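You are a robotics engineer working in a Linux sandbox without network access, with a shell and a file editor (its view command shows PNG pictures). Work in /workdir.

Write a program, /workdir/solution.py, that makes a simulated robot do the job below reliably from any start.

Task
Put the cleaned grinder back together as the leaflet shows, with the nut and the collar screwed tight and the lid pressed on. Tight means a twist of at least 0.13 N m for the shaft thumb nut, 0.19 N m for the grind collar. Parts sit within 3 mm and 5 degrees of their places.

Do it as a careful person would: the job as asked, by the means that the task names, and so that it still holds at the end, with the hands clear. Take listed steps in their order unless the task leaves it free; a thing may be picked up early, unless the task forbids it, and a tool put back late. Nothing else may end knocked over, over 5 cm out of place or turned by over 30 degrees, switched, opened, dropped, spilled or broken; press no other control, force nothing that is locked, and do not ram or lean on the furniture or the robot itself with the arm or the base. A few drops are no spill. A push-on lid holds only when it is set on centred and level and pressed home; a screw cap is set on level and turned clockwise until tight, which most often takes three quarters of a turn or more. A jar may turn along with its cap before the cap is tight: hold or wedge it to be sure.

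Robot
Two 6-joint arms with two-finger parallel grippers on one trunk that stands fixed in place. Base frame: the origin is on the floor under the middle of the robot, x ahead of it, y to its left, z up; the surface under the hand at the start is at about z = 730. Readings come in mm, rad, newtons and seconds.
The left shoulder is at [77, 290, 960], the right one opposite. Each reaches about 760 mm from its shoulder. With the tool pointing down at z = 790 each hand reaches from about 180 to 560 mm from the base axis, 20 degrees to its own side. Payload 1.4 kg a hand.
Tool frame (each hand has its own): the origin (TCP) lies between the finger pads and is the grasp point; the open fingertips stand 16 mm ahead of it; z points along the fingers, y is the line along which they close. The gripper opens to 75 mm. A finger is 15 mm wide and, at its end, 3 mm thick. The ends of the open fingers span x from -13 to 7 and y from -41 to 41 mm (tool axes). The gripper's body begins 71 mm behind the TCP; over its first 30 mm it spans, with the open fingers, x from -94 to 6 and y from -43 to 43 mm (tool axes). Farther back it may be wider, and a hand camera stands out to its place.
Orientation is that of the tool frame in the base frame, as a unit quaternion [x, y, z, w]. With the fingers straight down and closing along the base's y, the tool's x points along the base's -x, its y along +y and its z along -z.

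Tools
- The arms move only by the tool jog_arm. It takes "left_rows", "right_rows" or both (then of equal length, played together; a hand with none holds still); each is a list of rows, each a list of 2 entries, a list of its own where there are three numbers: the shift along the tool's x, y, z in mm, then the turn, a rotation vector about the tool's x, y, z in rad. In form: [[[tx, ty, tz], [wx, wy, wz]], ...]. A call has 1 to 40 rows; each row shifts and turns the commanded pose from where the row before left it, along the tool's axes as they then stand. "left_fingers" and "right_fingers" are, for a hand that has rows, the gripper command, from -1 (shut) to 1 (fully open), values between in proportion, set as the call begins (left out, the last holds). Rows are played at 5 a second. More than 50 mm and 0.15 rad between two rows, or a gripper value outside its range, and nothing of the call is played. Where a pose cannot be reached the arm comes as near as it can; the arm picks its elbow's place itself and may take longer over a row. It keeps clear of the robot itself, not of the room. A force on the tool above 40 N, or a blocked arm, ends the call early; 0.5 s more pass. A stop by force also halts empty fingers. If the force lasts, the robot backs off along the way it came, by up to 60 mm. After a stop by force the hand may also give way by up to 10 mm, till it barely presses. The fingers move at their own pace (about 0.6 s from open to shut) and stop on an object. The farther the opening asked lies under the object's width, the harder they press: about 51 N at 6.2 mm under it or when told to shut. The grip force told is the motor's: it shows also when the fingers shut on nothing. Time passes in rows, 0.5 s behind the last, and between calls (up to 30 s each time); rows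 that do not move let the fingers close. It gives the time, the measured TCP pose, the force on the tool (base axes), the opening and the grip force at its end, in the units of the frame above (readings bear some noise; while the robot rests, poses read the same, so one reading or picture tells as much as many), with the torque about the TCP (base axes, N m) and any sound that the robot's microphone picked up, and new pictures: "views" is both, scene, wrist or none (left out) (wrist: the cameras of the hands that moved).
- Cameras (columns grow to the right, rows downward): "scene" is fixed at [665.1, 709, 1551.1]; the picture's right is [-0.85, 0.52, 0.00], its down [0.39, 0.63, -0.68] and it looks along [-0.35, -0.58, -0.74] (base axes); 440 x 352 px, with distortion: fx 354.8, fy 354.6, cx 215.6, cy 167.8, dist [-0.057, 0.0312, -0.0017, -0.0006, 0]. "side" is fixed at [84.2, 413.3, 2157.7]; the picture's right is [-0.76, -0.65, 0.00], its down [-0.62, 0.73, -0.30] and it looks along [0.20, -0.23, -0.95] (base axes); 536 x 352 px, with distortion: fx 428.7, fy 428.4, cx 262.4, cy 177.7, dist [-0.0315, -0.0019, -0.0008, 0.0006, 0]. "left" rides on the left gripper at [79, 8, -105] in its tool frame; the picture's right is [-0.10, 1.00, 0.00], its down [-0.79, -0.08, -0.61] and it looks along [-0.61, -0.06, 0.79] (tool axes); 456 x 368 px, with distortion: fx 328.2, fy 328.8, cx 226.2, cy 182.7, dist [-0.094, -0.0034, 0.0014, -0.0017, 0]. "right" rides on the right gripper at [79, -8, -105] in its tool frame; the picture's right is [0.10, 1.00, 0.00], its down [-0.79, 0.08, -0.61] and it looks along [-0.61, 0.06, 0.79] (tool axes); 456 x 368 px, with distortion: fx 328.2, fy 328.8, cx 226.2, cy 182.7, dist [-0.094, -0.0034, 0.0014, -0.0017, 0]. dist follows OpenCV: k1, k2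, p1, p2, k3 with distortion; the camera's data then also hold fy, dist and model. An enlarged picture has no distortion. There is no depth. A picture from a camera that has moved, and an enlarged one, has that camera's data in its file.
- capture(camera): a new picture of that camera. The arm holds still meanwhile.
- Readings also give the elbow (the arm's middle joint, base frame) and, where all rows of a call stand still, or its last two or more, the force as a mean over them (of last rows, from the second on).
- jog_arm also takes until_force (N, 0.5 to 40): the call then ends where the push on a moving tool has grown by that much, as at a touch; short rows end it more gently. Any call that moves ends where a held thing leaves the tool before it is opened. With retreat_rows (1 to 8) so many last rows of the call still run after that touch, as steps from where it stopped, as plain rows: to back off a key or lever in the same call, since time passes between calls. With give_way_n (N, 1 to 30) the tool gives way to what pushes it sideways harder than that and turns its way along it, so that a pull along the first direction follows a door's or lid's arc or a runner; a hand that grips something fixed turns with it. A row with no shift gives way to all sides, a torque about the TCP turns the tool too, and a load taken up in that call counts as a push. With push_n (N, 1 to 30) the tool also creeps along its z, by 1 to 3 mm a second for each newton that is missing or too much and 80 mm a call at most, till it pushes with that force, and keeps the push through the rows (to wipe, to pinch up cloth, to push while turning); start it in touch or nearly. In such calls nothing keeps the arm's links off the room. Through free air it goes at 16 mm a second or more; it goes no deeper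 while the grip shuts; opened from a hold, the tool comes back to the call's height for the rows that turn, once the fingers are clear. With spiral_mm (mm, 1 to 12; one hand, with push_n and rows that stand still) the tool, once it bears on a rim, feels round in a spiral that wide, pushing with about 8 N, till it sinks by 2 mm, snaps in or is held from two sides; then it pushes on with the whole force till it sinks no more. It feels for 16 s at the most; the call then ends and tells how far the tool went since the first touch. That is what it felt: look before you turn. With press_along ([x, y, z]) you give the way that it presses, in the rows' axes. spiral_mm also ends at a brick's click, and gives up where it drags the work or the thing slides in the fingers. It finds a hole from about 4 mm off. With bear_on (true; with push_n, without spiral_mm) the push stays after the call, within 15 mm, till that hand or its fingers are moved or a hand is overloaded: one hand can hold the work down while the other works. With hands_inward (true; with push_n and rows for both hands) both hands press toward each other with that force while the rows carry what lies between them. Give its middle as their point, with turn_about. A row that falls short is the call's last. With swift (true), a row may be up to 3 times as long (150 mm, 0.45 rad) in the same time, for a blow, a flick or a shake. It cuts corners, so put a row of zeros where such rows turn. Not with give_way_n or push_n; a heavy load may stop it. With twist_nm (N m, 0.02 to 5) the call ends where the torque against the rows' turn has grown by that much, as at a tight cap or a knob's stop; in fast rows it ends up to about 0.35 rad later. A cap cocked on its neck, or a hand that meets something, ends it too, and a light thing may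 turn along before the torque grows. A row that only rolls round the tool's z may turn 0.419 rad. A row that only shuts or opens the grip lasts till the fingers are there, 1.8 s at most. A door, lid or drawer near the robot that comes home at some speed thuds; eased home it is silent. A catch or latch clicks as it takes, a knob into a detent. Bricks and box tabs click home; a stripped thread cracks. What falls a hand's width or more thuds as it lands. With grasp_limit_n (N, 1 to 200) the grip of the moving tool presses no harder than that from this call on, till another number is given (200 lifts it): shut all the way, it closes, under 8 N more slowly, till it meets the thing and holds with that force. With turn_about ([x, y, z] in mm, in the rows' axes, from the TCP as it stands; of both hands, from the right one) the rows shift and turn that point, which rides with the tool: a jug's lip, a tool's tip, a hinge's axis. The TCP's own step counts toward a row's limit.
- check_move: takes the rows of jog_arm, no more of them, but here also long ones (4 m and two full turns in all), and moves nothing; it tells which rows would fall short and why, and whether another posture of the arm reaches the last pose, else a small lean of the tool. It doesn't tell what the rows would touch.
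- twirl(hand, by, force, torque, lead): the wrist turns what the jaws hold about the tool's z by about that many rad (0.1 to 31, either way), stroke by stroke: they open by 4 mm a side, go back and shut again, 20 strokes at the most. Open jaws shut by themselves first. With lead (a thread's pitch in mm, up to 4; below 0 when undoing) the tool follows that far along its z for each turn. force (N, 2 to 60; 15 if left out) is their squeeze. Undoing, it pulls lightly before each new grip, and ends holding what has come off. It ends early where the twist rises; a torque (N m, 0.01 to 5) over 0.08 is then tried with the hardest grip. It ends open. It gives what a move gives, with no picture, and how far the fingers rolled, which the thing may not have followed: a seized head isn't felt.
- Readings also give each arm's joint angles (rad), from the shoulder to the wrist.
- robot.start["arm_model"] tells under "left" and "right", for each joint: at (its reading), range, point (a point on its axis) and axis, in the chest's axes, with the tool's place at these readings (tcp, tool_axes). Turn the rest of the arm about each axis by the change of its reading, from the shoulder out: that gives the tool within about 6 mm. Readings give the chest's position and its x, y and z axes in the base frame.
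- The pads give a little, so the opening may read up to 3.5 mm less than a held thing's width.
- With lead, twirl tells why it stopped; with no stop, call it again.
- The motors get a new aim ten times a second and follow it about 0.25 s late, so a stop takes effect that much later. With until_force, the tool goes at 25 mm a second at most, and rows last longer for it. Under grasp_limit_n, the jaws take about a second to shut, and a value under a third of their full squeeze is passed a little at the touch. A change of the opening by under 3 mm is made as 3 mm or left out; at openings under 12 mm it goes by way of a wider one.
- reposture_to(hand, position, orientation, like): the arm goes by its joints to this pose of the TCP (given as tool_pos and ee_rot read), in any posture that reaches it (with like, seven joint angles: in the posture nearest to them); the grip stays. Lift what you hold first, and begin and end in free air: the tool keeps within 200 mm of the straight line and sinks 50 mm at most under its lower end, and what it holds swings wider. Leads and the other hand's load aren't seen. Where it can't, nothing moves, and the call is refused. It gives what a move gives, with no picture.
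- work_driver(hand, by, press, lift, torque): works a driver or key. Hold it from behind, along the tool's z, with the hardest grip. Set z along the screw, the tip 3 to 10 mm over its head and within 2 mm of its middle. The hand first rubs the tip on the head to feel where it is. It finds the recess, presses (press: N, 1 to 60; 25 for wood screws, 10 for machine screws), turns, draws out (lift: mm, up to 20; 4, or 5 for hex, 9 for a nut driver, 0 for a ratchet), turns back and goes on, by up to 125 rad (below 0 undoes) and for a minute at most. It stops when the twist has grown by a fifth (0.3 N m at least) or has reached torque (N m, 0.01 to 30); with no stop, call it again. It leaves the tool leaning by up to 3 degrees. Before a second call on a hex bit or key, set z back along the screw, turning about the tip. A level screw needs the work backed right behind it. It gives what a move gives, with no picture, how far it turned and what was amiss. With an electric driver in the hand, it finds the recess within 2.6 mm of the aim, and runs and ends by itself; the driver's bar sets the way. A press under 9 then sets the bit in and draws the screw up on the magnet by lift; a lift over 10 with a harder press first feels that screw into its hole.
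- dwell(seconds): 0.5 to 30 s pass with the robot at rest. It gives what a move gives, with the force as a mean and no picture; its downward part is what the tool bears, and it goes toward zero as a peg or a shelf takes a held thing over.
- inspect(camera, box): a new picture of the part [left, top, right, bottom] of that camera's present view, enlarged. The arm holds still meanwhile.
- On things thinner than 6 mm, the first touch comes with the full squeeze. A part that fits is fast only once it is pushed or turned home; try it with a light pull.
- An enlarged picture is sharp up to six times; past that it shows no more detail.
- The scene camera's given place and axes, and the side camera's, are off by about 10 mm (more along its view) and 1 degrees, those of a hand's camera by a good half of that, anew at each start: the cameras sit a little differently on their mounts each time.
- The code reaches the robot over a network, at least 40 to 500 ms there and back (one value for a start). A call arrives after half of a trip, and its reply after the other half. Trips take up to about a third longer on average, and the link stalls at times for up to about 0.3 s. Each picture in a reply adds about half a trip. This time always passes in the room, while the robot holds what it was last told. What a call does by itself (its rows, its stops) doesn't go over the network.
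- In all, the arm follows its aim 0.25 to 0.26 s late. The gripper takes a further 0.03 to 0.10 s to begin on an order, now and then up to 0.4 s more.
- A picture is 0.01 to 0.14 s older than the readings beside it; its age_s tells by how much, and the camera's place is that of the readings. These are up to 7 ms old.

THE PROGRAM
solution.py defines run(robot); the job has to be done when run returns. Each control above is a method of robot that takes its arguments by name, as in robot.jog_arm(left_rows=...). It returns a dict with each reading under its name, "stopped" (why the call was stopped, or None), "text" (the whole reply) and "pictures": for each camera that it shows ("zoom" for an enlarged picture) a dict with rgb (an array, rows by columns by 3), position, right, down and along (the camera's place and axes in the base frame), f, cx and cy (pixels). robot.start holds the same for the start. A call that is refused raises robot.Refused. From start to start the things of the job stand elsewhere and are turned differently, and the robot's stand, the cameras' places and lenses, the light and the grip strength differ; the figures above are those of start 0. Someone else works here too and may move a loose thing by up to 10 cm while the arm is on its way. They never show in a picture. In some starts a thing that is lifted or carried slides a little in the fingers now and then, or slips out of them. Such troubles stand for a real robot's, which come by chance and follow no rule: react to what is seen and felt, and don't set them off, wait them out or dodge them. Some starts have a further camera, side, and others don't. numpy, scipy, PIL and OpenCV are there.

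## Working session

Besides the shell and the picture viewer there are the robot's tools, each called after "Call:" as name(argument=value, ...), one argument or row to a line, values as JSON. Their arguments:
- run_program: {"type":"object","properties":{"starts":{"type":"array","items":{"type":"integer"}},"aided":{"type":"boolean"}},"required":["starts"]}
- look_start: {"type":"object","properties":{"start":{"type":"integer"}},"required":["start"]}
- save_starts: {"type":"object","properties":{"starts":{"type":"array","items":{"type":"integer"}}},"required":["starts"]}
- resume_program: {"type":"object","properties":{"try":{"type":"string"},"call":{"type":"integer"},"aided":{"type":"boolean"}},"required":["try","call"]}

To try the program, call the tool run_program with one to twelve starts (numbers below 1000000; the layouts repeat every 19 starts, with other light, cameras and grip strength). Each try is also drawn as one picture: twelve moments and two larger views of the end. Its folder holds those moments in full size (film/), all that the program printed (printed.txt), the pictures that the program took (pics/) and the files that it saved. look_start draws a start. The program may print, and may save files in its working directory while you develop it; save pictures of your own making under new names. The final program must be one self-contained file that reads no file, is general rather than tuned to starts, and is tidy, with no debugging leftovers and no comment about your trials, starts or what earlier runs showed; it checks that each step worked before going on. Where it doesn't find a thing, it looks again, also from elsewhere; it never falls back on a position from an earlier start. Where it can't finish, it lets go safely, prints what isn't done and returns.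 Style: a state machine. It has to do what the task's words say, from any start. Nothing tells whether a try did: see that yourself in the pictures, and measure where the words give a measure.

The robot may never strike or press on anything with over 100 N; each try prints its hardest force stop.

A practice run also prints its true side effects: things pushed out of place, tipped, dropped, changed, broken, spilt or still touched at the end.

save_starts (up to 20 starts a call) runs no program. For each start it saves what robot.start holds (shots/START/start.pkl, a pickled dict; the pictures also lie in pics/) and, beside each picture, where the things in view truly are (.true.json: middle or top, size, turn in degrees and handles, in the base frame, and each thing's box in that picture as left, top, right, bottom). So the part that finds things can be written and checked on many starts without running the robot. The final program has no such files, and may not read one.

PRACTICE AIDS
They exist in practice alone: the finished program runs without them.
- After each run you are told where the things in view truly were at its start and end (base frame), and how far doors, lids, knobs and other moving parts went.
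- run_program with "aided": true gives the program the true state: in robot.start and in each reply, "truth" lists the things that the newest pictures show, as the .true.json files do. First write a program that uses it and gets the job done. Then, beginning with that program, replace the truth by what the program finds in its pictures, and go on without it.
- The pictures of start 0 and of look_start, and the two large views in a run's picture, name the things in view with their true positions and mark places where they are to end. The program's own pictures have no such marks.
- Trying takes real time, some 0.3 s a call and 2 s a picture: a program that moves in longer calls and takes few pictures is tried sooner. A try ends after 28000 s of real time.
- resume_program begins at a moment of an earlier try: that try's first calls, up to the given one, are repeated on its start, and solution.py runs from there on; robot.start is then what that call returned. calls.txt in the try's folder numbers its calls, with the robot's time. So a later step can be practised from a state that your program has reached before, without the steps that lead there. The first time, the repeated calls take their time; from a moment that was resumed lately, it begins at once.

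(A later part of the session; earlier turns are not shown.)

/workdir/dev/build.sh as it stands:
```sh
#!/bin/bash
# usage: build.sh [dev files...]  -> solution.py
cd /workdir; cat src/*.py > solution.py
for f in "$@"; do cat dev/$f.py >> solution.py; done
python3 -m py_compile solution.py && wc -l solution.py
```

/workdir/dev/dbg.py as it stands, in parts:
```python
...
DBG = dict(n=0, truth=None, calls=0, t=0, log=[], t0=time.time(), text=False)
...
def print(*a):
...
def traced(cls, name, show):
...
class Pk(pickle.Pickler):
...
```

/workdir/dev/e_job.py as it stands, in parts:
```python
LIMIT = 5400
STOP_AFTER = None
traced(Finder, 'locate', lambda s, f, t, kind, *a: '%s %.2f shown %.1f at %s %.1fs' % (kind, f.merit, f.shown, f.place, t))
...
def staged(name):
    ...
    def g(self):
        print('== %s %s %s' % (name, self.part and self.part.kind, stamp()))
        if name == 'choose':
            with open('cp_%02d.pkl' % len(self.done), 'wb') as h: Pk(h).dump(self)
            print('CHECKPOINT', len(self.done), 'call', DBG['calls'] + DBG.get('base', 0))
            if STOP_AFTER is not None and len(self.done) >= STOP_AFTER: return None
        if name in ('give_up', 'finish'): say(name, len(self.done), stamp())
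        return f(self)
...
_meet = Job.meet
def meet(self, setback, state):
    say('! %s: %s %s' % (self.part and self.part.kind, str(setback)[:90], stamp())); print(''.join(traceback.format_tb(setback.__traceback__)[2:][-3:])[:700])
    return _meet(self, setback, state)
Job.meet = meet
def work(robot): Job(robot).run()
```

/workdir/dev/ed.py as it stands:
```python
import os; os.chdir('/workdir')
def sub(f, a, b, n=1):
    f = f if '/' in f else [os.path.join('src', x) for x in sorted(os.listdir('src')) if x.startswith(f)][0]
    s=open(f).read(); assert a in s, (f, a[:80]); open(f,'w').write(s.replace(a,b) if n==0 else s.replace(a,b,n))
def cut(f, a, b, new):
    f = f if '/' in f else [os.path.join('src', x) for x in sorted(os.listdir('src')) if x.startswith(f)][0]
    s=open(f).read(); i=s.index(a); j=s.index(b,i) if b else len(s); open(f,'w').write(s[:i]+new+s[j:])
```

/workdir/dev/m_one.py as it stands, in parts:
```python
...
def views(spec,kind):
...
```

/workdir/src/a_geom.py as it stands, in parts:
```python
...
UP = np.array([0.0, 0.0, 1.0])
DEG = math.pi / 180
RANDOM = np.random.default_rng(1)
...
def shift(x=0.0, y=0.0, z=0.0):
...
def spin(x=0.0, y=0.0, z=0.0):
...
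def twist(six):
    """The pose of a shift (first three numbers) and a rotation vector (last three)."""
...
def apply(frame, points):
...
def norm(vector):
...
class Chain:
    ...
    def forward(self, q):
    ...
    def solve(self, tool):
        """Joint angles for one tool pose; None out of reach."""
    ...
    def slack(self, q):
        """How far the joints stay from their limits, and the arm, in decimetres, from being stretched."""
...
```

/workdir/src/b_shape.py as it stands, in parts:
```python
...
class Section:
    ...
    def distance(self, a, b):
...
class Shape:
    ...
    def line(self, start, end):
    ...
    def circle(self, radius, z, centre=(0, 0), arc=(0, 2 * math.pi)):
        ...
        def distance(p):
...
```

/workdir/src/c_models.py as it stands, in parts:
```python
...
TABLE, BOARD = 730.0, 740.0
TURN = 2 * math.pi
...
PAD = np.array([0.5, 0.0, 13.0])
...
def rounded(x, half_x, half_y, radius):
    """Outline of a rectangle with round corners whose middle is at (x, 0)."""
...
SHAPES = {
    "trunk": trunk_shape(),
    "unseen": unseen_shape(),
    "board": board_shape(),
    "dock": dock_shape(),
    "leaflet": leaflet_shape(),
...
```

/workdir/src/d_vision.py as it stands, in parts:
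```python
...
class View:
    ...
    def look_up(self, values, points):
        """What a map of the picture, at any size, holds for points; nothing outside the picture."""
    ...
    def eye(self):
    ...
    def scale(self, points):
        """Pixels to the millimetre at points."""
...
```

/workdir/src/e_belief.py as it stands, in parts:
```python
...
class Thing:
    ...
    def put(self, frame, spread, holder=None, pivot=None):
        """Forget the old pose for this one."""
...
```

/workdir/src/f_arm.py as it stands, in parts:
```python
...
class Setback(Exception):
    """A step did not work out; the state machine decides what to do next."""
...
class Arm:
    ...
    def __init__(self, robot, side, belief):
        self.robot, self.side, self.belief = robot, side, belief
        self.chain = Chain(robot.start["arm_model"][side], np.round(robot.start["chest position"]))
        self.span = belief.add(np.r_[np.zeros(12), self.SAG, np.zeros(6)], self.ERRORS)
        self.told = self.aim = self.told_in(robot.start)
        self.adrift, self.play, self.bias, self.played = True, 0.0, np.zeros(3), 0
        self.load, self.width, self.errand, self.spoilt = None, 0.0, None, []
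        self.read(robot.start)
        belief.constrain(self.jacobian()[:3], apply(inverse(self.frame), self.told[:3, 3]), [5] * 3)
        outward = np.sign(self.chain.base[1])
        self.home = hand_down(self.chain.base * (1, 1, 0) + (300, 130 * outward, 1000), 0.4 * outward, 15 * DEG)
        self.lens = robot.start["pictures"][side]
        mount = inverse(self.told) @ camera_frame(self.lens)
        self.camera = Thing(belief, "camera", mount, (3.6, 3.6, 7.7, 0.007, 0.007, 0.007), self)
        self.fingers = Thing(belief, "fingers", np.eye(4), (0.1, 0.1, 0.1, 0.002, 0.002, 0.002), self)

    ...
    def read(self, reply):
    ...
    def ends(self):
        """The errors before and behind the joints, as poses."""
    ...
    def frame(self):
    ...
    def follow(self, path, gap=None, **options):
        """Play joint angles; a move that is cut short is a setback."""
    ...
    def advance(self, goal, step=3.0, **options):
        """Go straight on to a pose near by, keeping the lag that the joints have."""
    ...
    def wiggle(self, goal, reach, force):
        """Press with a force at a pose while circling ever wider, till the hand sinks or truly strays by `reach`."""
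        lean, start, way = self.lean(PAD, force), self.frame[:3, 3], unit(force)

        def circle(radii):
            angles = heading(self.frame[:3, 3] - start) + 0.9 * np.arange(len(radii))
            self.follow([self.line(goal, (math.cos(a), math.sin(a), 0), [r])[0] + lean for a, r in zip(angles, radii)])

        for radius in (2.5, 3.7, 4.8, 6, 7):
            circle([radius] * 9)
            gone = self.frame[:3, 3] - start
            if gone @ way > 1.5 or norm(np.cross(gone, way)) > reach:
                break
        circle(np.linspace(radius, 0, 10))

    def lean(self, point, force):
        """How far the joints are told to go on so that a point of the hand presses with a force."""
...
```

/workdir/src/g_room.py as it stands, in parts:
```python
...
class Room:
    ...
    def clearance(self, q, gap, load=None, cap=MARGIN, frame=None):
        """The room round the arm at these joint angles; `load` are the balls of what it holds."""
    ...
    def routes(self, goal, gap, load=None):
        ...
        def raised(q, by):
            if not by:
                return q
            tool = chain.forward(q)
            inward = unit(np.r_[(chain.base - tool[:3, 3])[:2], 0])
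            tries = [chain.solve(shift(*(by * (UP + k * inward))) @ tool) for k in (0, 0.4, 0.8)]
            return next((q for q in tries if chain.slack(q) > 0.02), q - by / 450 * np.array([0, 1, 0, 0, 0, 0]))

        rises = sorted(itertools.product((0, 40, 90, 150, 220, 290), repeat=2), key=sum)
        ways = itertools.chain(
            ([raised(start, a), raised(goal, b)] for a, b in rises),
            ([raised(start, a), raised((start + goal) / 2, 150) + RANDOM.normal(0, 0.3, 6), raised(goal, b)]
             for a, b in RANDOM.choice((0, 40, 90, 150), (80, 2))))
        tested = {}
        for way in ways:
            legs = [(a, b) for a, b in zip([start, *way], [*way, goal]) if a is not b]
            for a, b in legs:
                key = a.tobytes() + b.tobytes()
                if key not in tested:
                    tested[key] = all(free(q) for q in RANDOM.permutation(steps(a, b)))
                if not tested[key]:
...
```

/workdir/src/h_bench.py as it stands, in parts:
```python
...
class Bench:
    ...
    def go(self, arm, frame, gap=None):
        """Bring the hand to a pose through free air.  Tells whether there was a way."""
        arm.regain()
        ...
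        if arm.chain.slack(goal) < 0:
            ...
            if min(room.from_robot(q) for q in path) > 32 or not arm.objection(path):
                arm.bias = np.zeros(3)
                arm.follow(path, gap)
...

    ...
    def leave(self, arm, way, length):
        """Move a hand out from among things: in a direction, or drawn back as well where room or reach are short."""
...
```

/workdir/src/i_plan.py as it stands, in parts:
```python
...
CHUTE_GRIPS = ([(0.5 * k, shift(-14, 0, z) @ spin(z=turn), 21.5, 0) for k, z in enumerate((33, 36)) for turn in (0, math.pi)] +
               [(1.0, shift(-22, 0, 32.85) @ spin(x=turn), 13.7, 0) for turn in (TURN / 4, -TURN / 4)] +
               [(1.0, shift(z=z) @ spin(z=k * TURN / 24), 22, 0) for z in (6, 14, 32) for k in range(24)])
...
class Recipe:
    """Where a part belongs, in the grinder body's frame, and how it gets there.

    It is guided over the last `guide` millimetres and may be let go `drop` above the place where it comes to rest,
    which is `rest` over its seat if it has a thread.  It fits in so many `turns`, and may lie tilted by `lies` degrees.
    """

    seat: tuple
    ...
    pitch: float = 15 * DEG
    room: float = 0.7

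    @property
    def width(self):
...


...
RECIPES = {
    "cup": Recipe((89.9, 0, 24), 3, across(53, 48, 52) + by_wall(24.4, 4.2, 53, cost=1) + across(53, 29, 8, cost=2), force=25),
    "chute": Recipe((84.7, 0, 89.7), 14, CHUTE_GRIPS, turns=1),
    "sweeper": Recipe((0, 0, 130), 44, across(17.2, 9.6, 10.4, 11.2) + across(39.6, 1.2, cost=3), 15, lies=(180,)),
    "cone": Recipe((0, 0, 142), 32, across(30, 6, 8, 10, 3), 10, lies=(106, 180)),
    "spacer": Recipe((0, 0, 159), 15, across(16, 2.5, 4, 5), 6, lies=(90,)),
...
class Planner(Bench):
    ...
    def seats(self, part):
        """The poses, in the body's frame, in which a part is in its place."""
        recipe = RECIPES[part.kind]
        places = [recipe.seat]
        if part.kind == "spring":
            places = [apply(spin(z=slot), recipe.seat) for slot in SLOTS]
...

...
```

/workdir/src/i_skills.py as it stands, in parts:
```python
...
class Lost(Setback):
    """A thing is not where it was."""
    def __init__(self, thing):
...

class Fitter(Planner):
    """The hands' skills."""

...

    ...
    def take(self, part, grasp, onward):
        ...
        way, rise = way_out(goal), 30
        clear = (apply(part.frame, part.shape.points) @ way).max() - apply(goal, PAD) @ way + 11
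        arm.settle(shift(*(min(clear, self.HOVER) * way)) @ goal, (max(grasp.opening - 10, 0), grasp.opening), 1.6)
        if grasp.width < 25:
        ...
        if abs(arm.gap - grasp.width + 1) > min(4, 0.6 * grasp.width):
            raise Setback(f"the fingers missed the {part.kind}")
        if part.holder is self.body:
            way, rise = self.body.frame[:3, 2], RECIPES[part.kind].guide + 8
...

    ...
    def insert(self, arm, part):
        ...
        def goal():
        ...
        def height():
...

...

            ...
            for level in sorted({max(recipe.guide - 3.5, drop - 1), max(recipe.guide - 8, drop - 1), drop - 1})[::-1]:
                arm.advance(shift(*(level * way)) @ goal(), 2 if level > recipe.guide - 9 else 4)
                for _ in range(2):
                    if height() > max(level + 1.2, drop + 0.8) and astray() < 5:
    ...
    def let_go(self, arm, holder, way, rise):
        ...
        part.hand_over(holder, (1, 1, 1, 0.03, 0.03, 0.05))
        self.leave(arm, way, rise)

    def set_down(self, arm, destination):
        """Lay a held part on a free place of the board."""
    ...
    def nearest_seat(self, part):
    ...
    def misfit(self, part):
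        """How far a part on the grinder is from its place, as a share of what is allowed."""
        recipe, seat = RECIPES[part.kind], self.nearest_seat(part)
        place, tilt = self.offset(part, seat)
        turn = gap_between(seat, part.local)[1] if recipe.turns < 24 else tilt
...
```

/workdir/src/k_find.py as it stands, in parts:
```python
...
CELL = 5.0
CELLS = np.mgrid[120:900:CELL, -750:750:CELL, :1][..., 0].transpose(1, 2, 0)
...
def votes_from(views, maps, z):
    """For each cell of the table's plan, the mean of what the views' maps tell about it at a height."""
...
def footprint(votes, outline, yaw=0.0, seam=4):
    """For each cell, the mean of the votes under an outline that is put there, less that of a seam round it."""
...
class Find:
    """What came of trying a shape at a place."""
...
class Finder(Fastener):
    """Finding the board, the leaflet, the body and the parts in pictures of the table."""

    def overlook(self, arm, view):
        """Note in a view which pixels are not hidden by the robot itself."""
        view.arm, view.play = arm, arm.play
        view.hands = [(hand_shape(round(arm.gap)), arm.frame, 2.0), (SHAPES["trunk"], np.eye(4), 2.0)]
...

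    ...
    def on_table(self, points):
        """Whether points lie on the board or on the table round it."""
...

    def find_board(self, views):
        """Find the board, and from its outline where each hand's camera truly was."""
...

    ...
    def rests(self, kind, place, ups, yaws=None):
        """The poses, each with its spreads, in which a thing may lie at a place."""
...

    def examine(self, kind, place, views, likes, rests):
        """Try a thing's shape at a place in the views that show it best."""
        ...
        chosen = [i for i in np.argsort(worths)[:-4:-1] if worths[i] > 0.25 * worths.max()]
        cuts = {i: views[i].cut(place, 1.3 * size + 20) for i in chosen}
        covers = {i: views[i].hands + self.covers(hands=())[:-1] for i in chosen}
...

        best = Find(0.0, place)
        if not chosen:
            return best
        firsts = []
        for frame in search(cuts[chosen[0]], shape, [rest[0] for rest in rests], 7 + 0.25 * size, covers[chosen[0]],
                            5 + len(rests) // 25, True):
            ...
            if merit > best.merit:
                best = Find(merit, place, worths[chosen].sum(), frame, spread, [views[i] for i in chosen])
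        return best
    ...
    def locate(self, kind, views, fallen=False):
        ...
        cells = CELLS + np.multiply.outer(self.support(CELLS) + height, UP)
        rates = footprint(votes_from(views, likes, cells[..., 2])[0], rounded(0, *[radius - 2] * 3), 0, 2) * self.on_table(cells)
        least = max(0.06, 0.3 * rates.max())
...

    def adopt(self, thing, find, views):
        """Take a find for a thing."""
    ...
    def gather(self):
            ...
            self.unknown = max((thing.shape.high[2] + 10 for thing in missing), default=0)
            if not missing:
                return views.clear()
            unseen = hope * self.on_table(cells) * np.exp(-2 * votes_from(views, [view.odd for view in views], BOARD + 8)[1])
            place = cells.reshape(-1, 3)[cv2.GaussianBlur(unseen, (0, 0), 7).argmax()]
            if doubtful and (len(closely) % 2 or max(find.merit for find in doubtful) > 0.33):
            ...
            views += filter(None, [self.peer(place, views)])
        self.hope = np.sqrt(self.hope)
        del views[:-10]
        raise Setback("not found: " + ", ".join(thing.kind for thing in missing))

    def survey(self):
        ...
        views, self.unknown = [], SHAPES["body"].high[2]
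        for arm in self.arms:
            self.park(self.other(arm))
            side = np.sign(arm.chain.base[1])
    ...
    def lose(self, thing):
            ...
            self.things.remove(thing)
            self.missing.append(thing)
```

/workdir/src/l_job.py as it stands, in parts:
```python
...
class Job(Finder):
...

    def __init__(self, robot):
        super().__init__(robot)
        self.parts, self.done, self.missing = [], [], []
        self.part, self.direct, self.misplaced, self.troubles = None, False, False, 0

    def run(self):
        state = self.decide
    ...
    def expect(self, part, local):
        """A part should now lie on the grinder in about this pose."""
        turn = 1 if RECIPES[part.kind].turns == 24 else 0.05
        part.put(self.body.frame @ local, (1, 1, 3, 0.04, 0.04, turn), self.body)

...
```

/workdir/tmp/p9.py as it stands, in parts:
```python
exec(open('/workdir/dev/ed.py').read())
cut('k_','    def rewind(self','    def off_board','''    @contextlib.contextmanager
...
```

View /workdir/tmp/a.png

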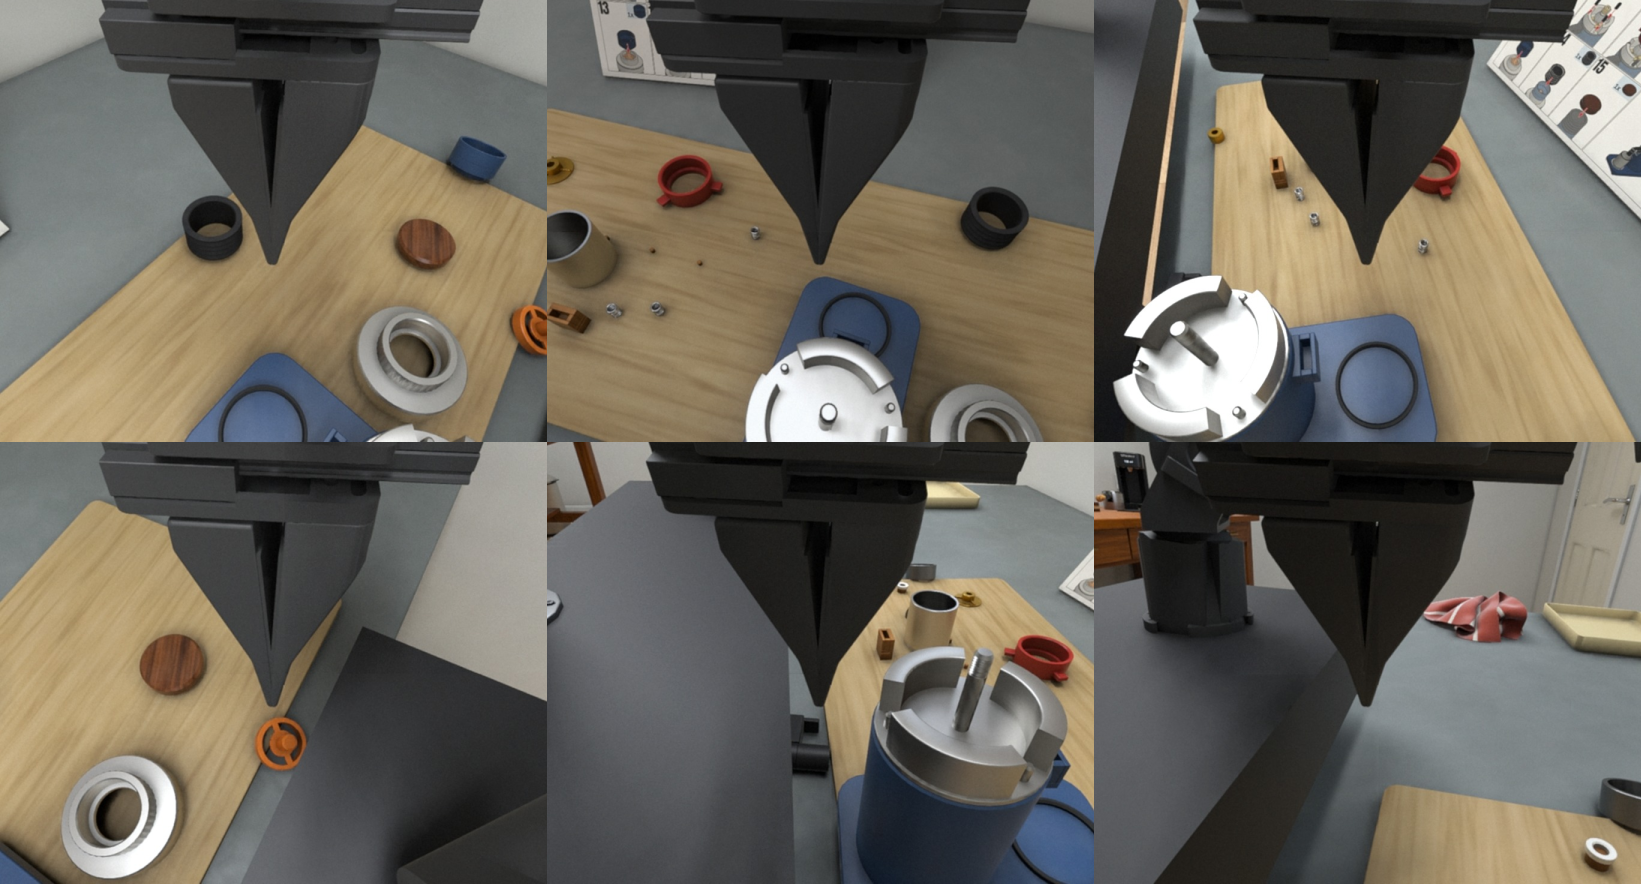

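```bash
cd /workdir && cp -r src bak/src_1300 && python3 - <<'E'
exec(open('/workdir/dev/ed.py').read())
# 1 routes
sub('g_','''        rises = sorted(itertools.product((0, 40, 90, 150, 220, 290), repeat=2), key=sum)
        ways = itertools.chain(
            ([raised(start, a), raised(goal, b)] for a, b in rises),
            ([raised(start, a), raised((start + goal) / 2, 150) + RANDOM.normal(0, 0.3, 6), raised(goal, b)]
''','''        def eased(q, room):
            tries = [chain.solve(spin(z=a) @ shift(20, 0, 12) @ spin(z=-a) @ chain.forward(q))
                     for a in np.arange(12 * (room < self.MARGIN)) * TURN / 12]
            return max([q] + [q for q in tries if chain.slack(q) > 0.02], key=lambda q: self.clearance(q, gap, load, 25))

        first, last = eased(start, ends[0][1]), eased(goal, ends[1][1])
        rises = sorted(itertools.product((0, 40, 90, 150, 220, 290), repeat=2), key=sum)
        ways = itertools.chain(
            (way for a, b in rises for way in ([raised(start, a), raised(goal, b)], [first, raised(first, a), raised(last, b), last])),
            ([first, raised(first, a), raised((start + goal) / 2, 150) + RANDOM.normal(0, 0.3, 6), raised(last, b), last]
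''')
# 2 droop
sub('src/i_plan.py','''    which is `rest` over its seat if it has a thread.  It fits in so many `turns`, and may lie tilted by `lies` degrees.
''','''    which is `rest` over its seat if it has a thread.  It fits in so many `turns`, and may lie tilted by `lies` degrees.
    Left to itself in its seat, it shifts and turns by `droop`.
''')
sub('src/i_plan.py','''    room: float = 0.7
''','''    room: float = 0.7
    droop: tuple = (0, 0, 0, 0, 0, 0)
''')
sub('src/i_plan.py','Recipe((84.7, 0, 89.7), 14, CHUTE_GRIPS, turns=1)','Recipe((85.6, 0, 89.7), 14, CHUTE_GRIPS, turns=1, droop=(-1.2, 0, -2, 0, 4 * DEG, 0))')
sub('src/i_skills.py','''        recipe, seat = RECIPES[part.kind], self.nearest_seat(part)
        place, tilt''','''        recipe = RECIPES[part.kind]
        seat = self.nearest_seat(part) @ twist(recipe.droop)
        place, tilt''')
sub('l_','''        turn = 1 if RECIPES[part.kind].turns == 24 else 0.05
        part.put(self.body.frame @ local, (1, 1, 3, 0.04, 0.04, turn), self.body)''','''        recipe = RECIPES[part.kind]
        part.put(self.body.frame @ local @ twist(recipe.droop), (1, 1, 3, 0.04, 0.04, 1 if recipe.turns == 24 else 0.05), self.body)''')
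# 3 wiggle
sub('f_','''        """Press with a force at a pose while circling ever wider, till the hand sinks or truly strays by `reach`."""
''','''        """Press with a force at a pose while circling ever wider, till the hand sinks or truly strays by `reach`.

        What the hand ends aside by is made up for in the next wiggle.
        """
''')
sub('f_','''            self.follow([self.line(goal, (math.cos(a), math.sin(a), 0), [r])[0] + lean for a, r in zip(angles, radii)])''',
'''            self.follow([self.line(shift(*self.sway) @ goal, (math.cos(a), math.sin(a), 0), [r])[0] + lean
                         for a, r in zip(angles, radii)])''')
sub('f_','''        circle(np.linspace(radius, 0, 10))
''','''        circle(np.linspace(radius, 0, 10))
        self.sway = np.clip(self.sway + 0.7 * np.cross(np.cross(way, goal[:3, 3] - self.frame[:3, 3]), way), -4, 4)
''')
sub('f_','''        self.adrift, self.play, self.bias, self.played = True, 0.0, np.zeros(3), 0
''','''        self.adrift, self.play, self.played = True, 0.0, 0
        self.bias = self.sway = np.zeros(3)
''')
sub('h_','arm.bias = np.zeros(3)','arm.bias = arm.sway = np.zeros(3)')
sub('src/i_skills.py','''                arm.advance(shift(*(level * way)) @ goal(), 2 if level > recipe.guide - 9 else 4)
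''','''                if height() > level:
                    arm.advance(shift(*(level * way)) @ goal(), 2 if level > recipe.guide - 9 else 4)
''')
# 4 let_go
sub('src/i_skills.py','''        self.leave(arm, way, rise)

    def set_down''','''        self.leave(arm, way, max(rise, depth_in(part, arm.frame, way) + 22))

    def set_down''')
sub('src/i_skills.py','''class Fitter(Planner):''','''def depth_in(part, hand, way):
    """How far a part stands out over the pads of a hand with this pose, in a direction."""
    return (apply(part.frame, part.shape.points) @ way).max() - apply(hand, PAD) @ way


class Fitter(Planner):''')
sub('src/i_skills.py','''        clear = (apply(part.frame, part.shape.points) @ way).max() - apply(goal, PAD) @ way + 11
''','''        clear = depth_in(part, goal, way) + 11
''')
sub('src/i_skills.py','''            raise Setback(f"the fingers missed the {part.kind}")
        if part.holder is self.body:''','''            raise Setback(f"the fingers missed the {part.kind}") if part.holder else Lost(part)
        if part.holder is self.body:''')
sub('l_','''        for arm in self.arms:
            if arm.errand is not None:''','''        if state == self.fetch:
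            self.misplaced = False
        for arm in self.arms:
            if arm.errand is not None:''')
# 5 finder
sub('k_','''    def find_board(self, views):''','''    def vacant(self):
        """Which cells of the table's plan lie neither under a known thing nor under the robot's stand."""
        cells = (self.on_table(CELLS) & (SHAPES["trunk"].distance(CELLS.reshape(-1, 3) + BOARD * UP, 9) > 3).reshape(CELLS.shape[:2]))
        cells = cells.astype(np.uint8)
        for thing in self.things:
            if thing.kind not in ("board", "dock") and thing.holder not in self.arms:
                corners = (apply(thing.frame, thing.shape.points) - CELLS[0, 0])[:, 1::-1] / CELL
                cv2.fillPoly(cells, [cv2.convexHull(np.round(corners).astype(np.int32))], 0)
        return cells

    def find_board(self, views):''')
cut('k_','''    def examine(self, kind, place, views, likes, rests):''','''        cuts = {''','''    def best_views(self, kind, place, views):
        """The views that show a place best, by their numbers, and the worth of each."""
        size = norm(SHAPES[kind].high - SHAPES[kind].low) / 2
        around = place + 0.5 * size * np.vstack([np.eye(3), -np.eye(3), np.zeros(3)])
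        worths = np.array([view.look_up(view.open, around).mean() ** 3 * view.scale(place) for view in views])
        return [i for i in np.argsort(worths)[:-4:-1] if worths[i] > 0.25 * worths.max()], worths

    def examine(self, kind, place, views, likes, rests):
        """Try a thing's shape at a place in the views that show it best."""
        shape = SHAPES[kind]
        size, (chosen, worths) = norm(shape.high - shape.low) / 2, self.best_views(kind, place, views)
''')
sub('k_','''        best = Find(0.0, place)
        if not chosen:
            return best
        firsts = []
''','''        best, firsts = Find(0.0, place, views=[views[i] for i in chosen]), []
        if not chosen:
            return best
''')
sub('k_','''                best = Find(merit, place, worths[chosen].sum(), frame, spread, [views[i] for i in chosen])''','''                best = Find(merit, place, worths[chosen].sum(), frame, spread, best.views)''')
cut('k_','''        rates = footprint(votes_from(views, likes, cells''','''    def adopt''','''        rates = footprint(votes_from(views, likes, cells[..., 2])[0], rounded(0, *[radius - 2] * 3), 0, 2) * self.vacant()
        least, tried, fresh = max(0.06, 0.25 * rates.max()), self.tried.setdefault((kind, fallen), []), 0
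        while fresh < 5 and rates.max() > least and not (best.merit > 0.48 and radius > 12):
            place = cells.reshape(-1, 3)[rates.argmax()]
            rates[np.linalg.norm(cells - place, axis=-1) < radius + 8] = 0
            chosen = [views[i] for i in self.best_views(kind, place, views)[0]]
            find = next((find for find in tried if norm(find.place - place) < 8 and set(find.views) == set(chosen)), None)
            if not find:
                find, fresh = self.examine(kind, place, views, likes, self.rests(kind, place, ups)), fresh + 1
                find.merit *= 0.85 ** sum(kind == other and norm(place - spot) < 15 for other, spot in self.absent)
                if kind == "spring" and find.merit and find.frame[2, 2] < 0.7:
                    find.merit -= 0.04
                tried.append(find)
            best = max(find, best, key=lambda find: find.merit)
        return best

''')
sub('k_','''            if not missing:
                return views.clear()
            unseen = hope * self.on_table(cells) *''','''            if not missing:
                self.views, self.tried = [], {}
                return
            unseen = hope * self.vacant() *''')
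sub('k_','''        self.hope = np.sqrt(self.hope)
        del views[:-10]
''','''        self.views, self.tried, self.hope = views[-10:], {}, np.sqrt(self.hope)
''')
sub('k_','''    def overlook(self, arm, view):''','''    def __init__(self, robot):
        super().__init__(robot)
        self.parts, self.missing, self.views, self.tried, self.absent = [], [], [], {}, []
        self.part = self.body = self.board = self.hope = None

    def overlook(self, arm, view):''')
sub('k_','''    """Finding the board, the leaflet, the body and the parts in pictures of the table."""
''','''    """Finding the board, the leaflet, the body and the parts in pictures of the table.

    `tried` keeps the finds of the present search, `absent` the kinds and places that came to nothing.
    """
''')
sub('k_','''            self.missing.append(thing)
''','''            self.missing.append(thing)
            self.absent.append((thing.kind, thing.middle))
''')
sub('l_','''        self.parts, self.done, self.missing = [], [], []
        self.part, self.direct, self.misplaced, self.troubles = None, False, False, 0''','''        self.done, self.direct, self.misplaced, self.troubles = [], False, False, 0''')
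sub('dev/e_job.py','''    return _meet(self, setback, state)
''','''    DBG['sb'] = DBG.get('sb', 0) + 1
    if DBG['sb'] < 25:
        with open('sb_%02d.pkl' % DBG['sb'], 'wb') as h: Pk(h).dump(self)
    print('SETBACK', DBG['sb'], 'call', DBG['calls'] + DBG.get('base', 0))
    return _meet(self, setback, state)
traced(Arm, 'objection', lambda s, r, t, path: '%s %s' % (s.side, r[:120]) if r else None)
traced(Bench, 'go', lambda s, r, t, arm, *a: '%s %s %.1fs' % (arm.side, r, t) if t > 3 or not r else None)
''')
sub('dev/e_job.py','''        if name in ('give_up\'''','''        if name == 'search' and not self.part and os.environ.get('HOME') and SAVE_SEARCH:
            with open('search.pkl', 'wb') as h: Pk(h).dump(self)
        if name in ('give_up\'''')
sub('dev/e_job.py','STOP_AFTER = None','STOP_AFTER = None; SAVE_SEARCH = False')
E
grep -n "def twist" -A8 src/a_geom.py; grep -n "def distance" -A25 src/b_shape.py | tail -32; grep -n "def spin" -A4 src/a_geom.py; export OMP_NUM_THREADS=1 OPENBLAS_NUM_THREADS=1; time python3 /tmp/t3.py; df -h /workdir | tail -1; du -sh runs
```

```text
50:def twist(six):
51-    """The pose of a shift (first three numbers) and a rotation vector (last three)."""
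52-    return pose(rotation(six[3:6]), six[:3])
53-
54-
55-def inverse(frame):
56-    return pose(frame[:3, :3].T, -frame[:3, :3].T @ frame[:3, 3])
57-
58-
136-        self.solid(lambda p: (p @ planes[:, :3].T + planes[:, 3]).max(axis=-1),
137-                   np.min(corners, axis=0), np.max(corners, axis=0))
138-
139-    def path(self, corners):
140-        for start, end in zip(corners, corners[1:]):
--
143:    def distance(self, points, within=6.0):
144-        """Signed distance of points from the thing, cut off at `within`: one number, or one for each point."""
145-        result = np.zeros(len(points)) + within
146-        near = np.nonzero(beyond(points, self.low, self.high) < result)[0]
147-        points = points[near]
148-        for distance, low, high in self.solids if len(near) else ():
149-            close = beyond(points, low, high) < np.maximum(result[near], 0)
150-            if close.any():
151-                result[near[close]] = np.minimum(result[near[close]], distance(points[close]))
152-        return result
153-
154-    def edges_from(self, eye):
155-        """Points and tangents of the edges and of the outline seen from a place."""
156-        points, tangents = [self.points], [self.tangents]
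157-        for centre, (r0, z0), (r1, z1), middle, half in self.flanks:
158-            away = eye[:2] - centre
159-            cosine = (r0 + (r1 - r0) / (z1 - z0) * (eye[2] - z0)) / max(norm(away), 1e-6)
160-            n = self.count(math.hypot(r1 - r0, z1 - z0))
161-            for sign in (-1, 1) if abs(cosine) < 0.95 else ():
162-                angle = heading(away) + sign * math.acos(cosine)
163-                if abs(wrap(angle - middle)) <= half:
164-                    out = np.array([math.cos(angle), math.sin(angle)])
165-                    start, end = np.append(centre + r0 * out, z0), np.append(centre + r1 * out, z1)
166-                    points.append(start + (np.arange(n)[:, None] + 0.5) / n * (end - start))
167-                    tangents.append(np.tile(unit(end - start), (n, 1)))
168-        return np.vstack(points), np.vstack(tangents)
46:def spin(x=0.0, y=0.0, z=0.0):
47-    return pose(rotation((x, y, z)))
48-
49-
50-def twist(six):
2.6112752557159364 [ 0.43  1.14  0.86  1.06  0.84 -1.31] ([], 'robot 71 alone 71 slack 0.22')
0 [ 1.16  0.14  2.44 -0.43  2.4   0.58] (['body 7.4 load'], 'robot 14 alone 14 slack 0.61')
   3
10 [ 1.16  0.11  2.42 -0.38  2.39  0.58] (['body 7.4 load'], 'robot 21 alone 21 slack 0.63')
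   3
20 [ 1.16  0.08  2.4  -0.33  2.39  0.58] (['body 13.1 load'], 'robot 30 alone 30 slack 0.65')
   3
40 [ 1.16  0.03  2.36 -0.24  2.39  0.58] ([], 'robot 47 alone 47 slack 0.69')
   3
60 [ 1.16 -0.02  2.32 -0.14  2.39  0.58] ([], 'robot 66 alone 66 slack 0.71')
   3
90 [ 1.15 -0.07  2.24 -0.01  2.39  0.58] ([], 'robot 71 alone 71 slack 0.72')
   3
0.39770479755811833 [ 0.52  0.91  1.09  0.84  1.55 -0.04] ([], 'robot 71 alone 71 slack 0.43')
0 [0.97 0.4  1.9  0.56 1.77 0.69] (['body 7.1 load'], 'robot 62 alone 62 slack 0.98')
   3
10 [0.97 0.38 1.88 0.6  1.77 0.69] (['body 7.6 load'], 'robot 71 alone 71 slack 0.94')
   3
20 [0.97 0.36 1.86 0.63 1.77 0.69] ([], 'robot 71 alone 71 slack 0.90')
   0
40 [0.97 0.33 1.81 0.71 1.77 0.69] (['body 7.3 load'], 'robot 71 alone 71 slack 0.83')
   3
60 [0.97 0.31 1.76 0.78 1.77 0.69] (['body 3.2 load'], 'robot 71 alone 71 slack 0.75')
   3
90 [0.96 0.29 1.67 0.9  1.77 0.69] ([], 'robot 71 alone 71 slack 0.64')
   3
/dev/vda        252G  5.1G   77G   7% /
2.9G	runs
real	0m6.784s
user	0m6.515s
sys	0m0.154s
```

```bash
cd /workdir && python3 - <<'E'
exec(open('/workdir/dev/ed.py').read())
cut('g_','''        def eased(q, room):''','''        rises = sorted''','''        def eased(q):
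            tries = [chain.solve(shift(*apply(spin(z=k * TURN / 12), (20, 0, 12))) @ chain.forward(q)) for k in range(12)]
            return max([q] + [q for q in tries if chain.slack(q) > 0.02], key=lambda q: self.clearance(q, gap, load, 40))

        first, last = eased(start), eased(goal)
''')
E
export OMP_NUM_THREADS=1 OPENBLAS_NUM_THREADS=1; time python3 /tmp/t3.py | tr '\n' ' ' | cut -c1-1500
cat > dev/x.py <<'E'
LIMIT = 6000
STOP_AFTER = None
SAVE_SEARCH = True
E
dev/build.sh dbg e_common e_job x
```

```text
2.6112752557159364 [ 0.43  1.14  0.86  1.06  0.84 -1.31] ([], 'robot 71 alone 71 slack 0.22') 0 [ 1.16  0.14  2.44 -0.43  2.4   0.58] (['body 7.4 load'], 'robot 14 alone 14 slack 0.61')    3 10 [ 1.16  0.11  2.42 -0.38  2.39  0.58] (['body 7.4 load'], 'robot 21 alone 21 slack 0.63')    3 20 [ 1.16  0.08  2.4  -0.33  2.39  0.58] (['body 13.1 load'], 'robot 30 alone 30 slack 0.65')    3 40 [ 1.16  0.03  2.36 -0.24  2.39  0.58] ([], 'robot 47 alone 47 slack 0.69')    3 60 [ 1.16 -0.02  2.32 -0.14  2.39  0.58] ([], 'robot 66 alone 66 slack 0.71')    3 90 [ 1.15 -0.07  2.24 -0.01  2.39  0.58] ([], 'robot 71 alone 71 slack 0.72')    3 0.39770479755811833 [ 0.52  0.91  1.09  0.84  1.55 -0.04] ([], 'robot 71 alone 71 slack 0.43') 0 [0.97 0.4  1.9  0.56 1.77 0.69] (['body 7.1 load'], 'robot 62 alone 62 slack 0.98')    3 10 [0.97 0.38 1.88 0.6  1.77 0.69] (['body 7.6 load'], 'robot 71 alone 71 slack 0.94')    3 20 [0.97 0.36 1.86 0.63 1.77 0.69] ([], 'robot 71 alone 71 slack 0.90')    3 40 [0.97 0.33 1.81 0.71 1.77 0.69] (['body 7.3 load'], 'robot 71 alone 71 slack 0.83')    3 60 [0.97 0.31 1.76 0.78 1.77 0.69] (['body 3.2 load'], 'robot 71 alone 71 slack 0.75')    3 90 [0.96 0.29 1.67 0.9  1.77 0.69] ([], 'robot 71 alone 71 slack 0.64')    3 
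2912 solution.py
real	0m6.408s
user	0m6.179s
sys	0m0.139s
```

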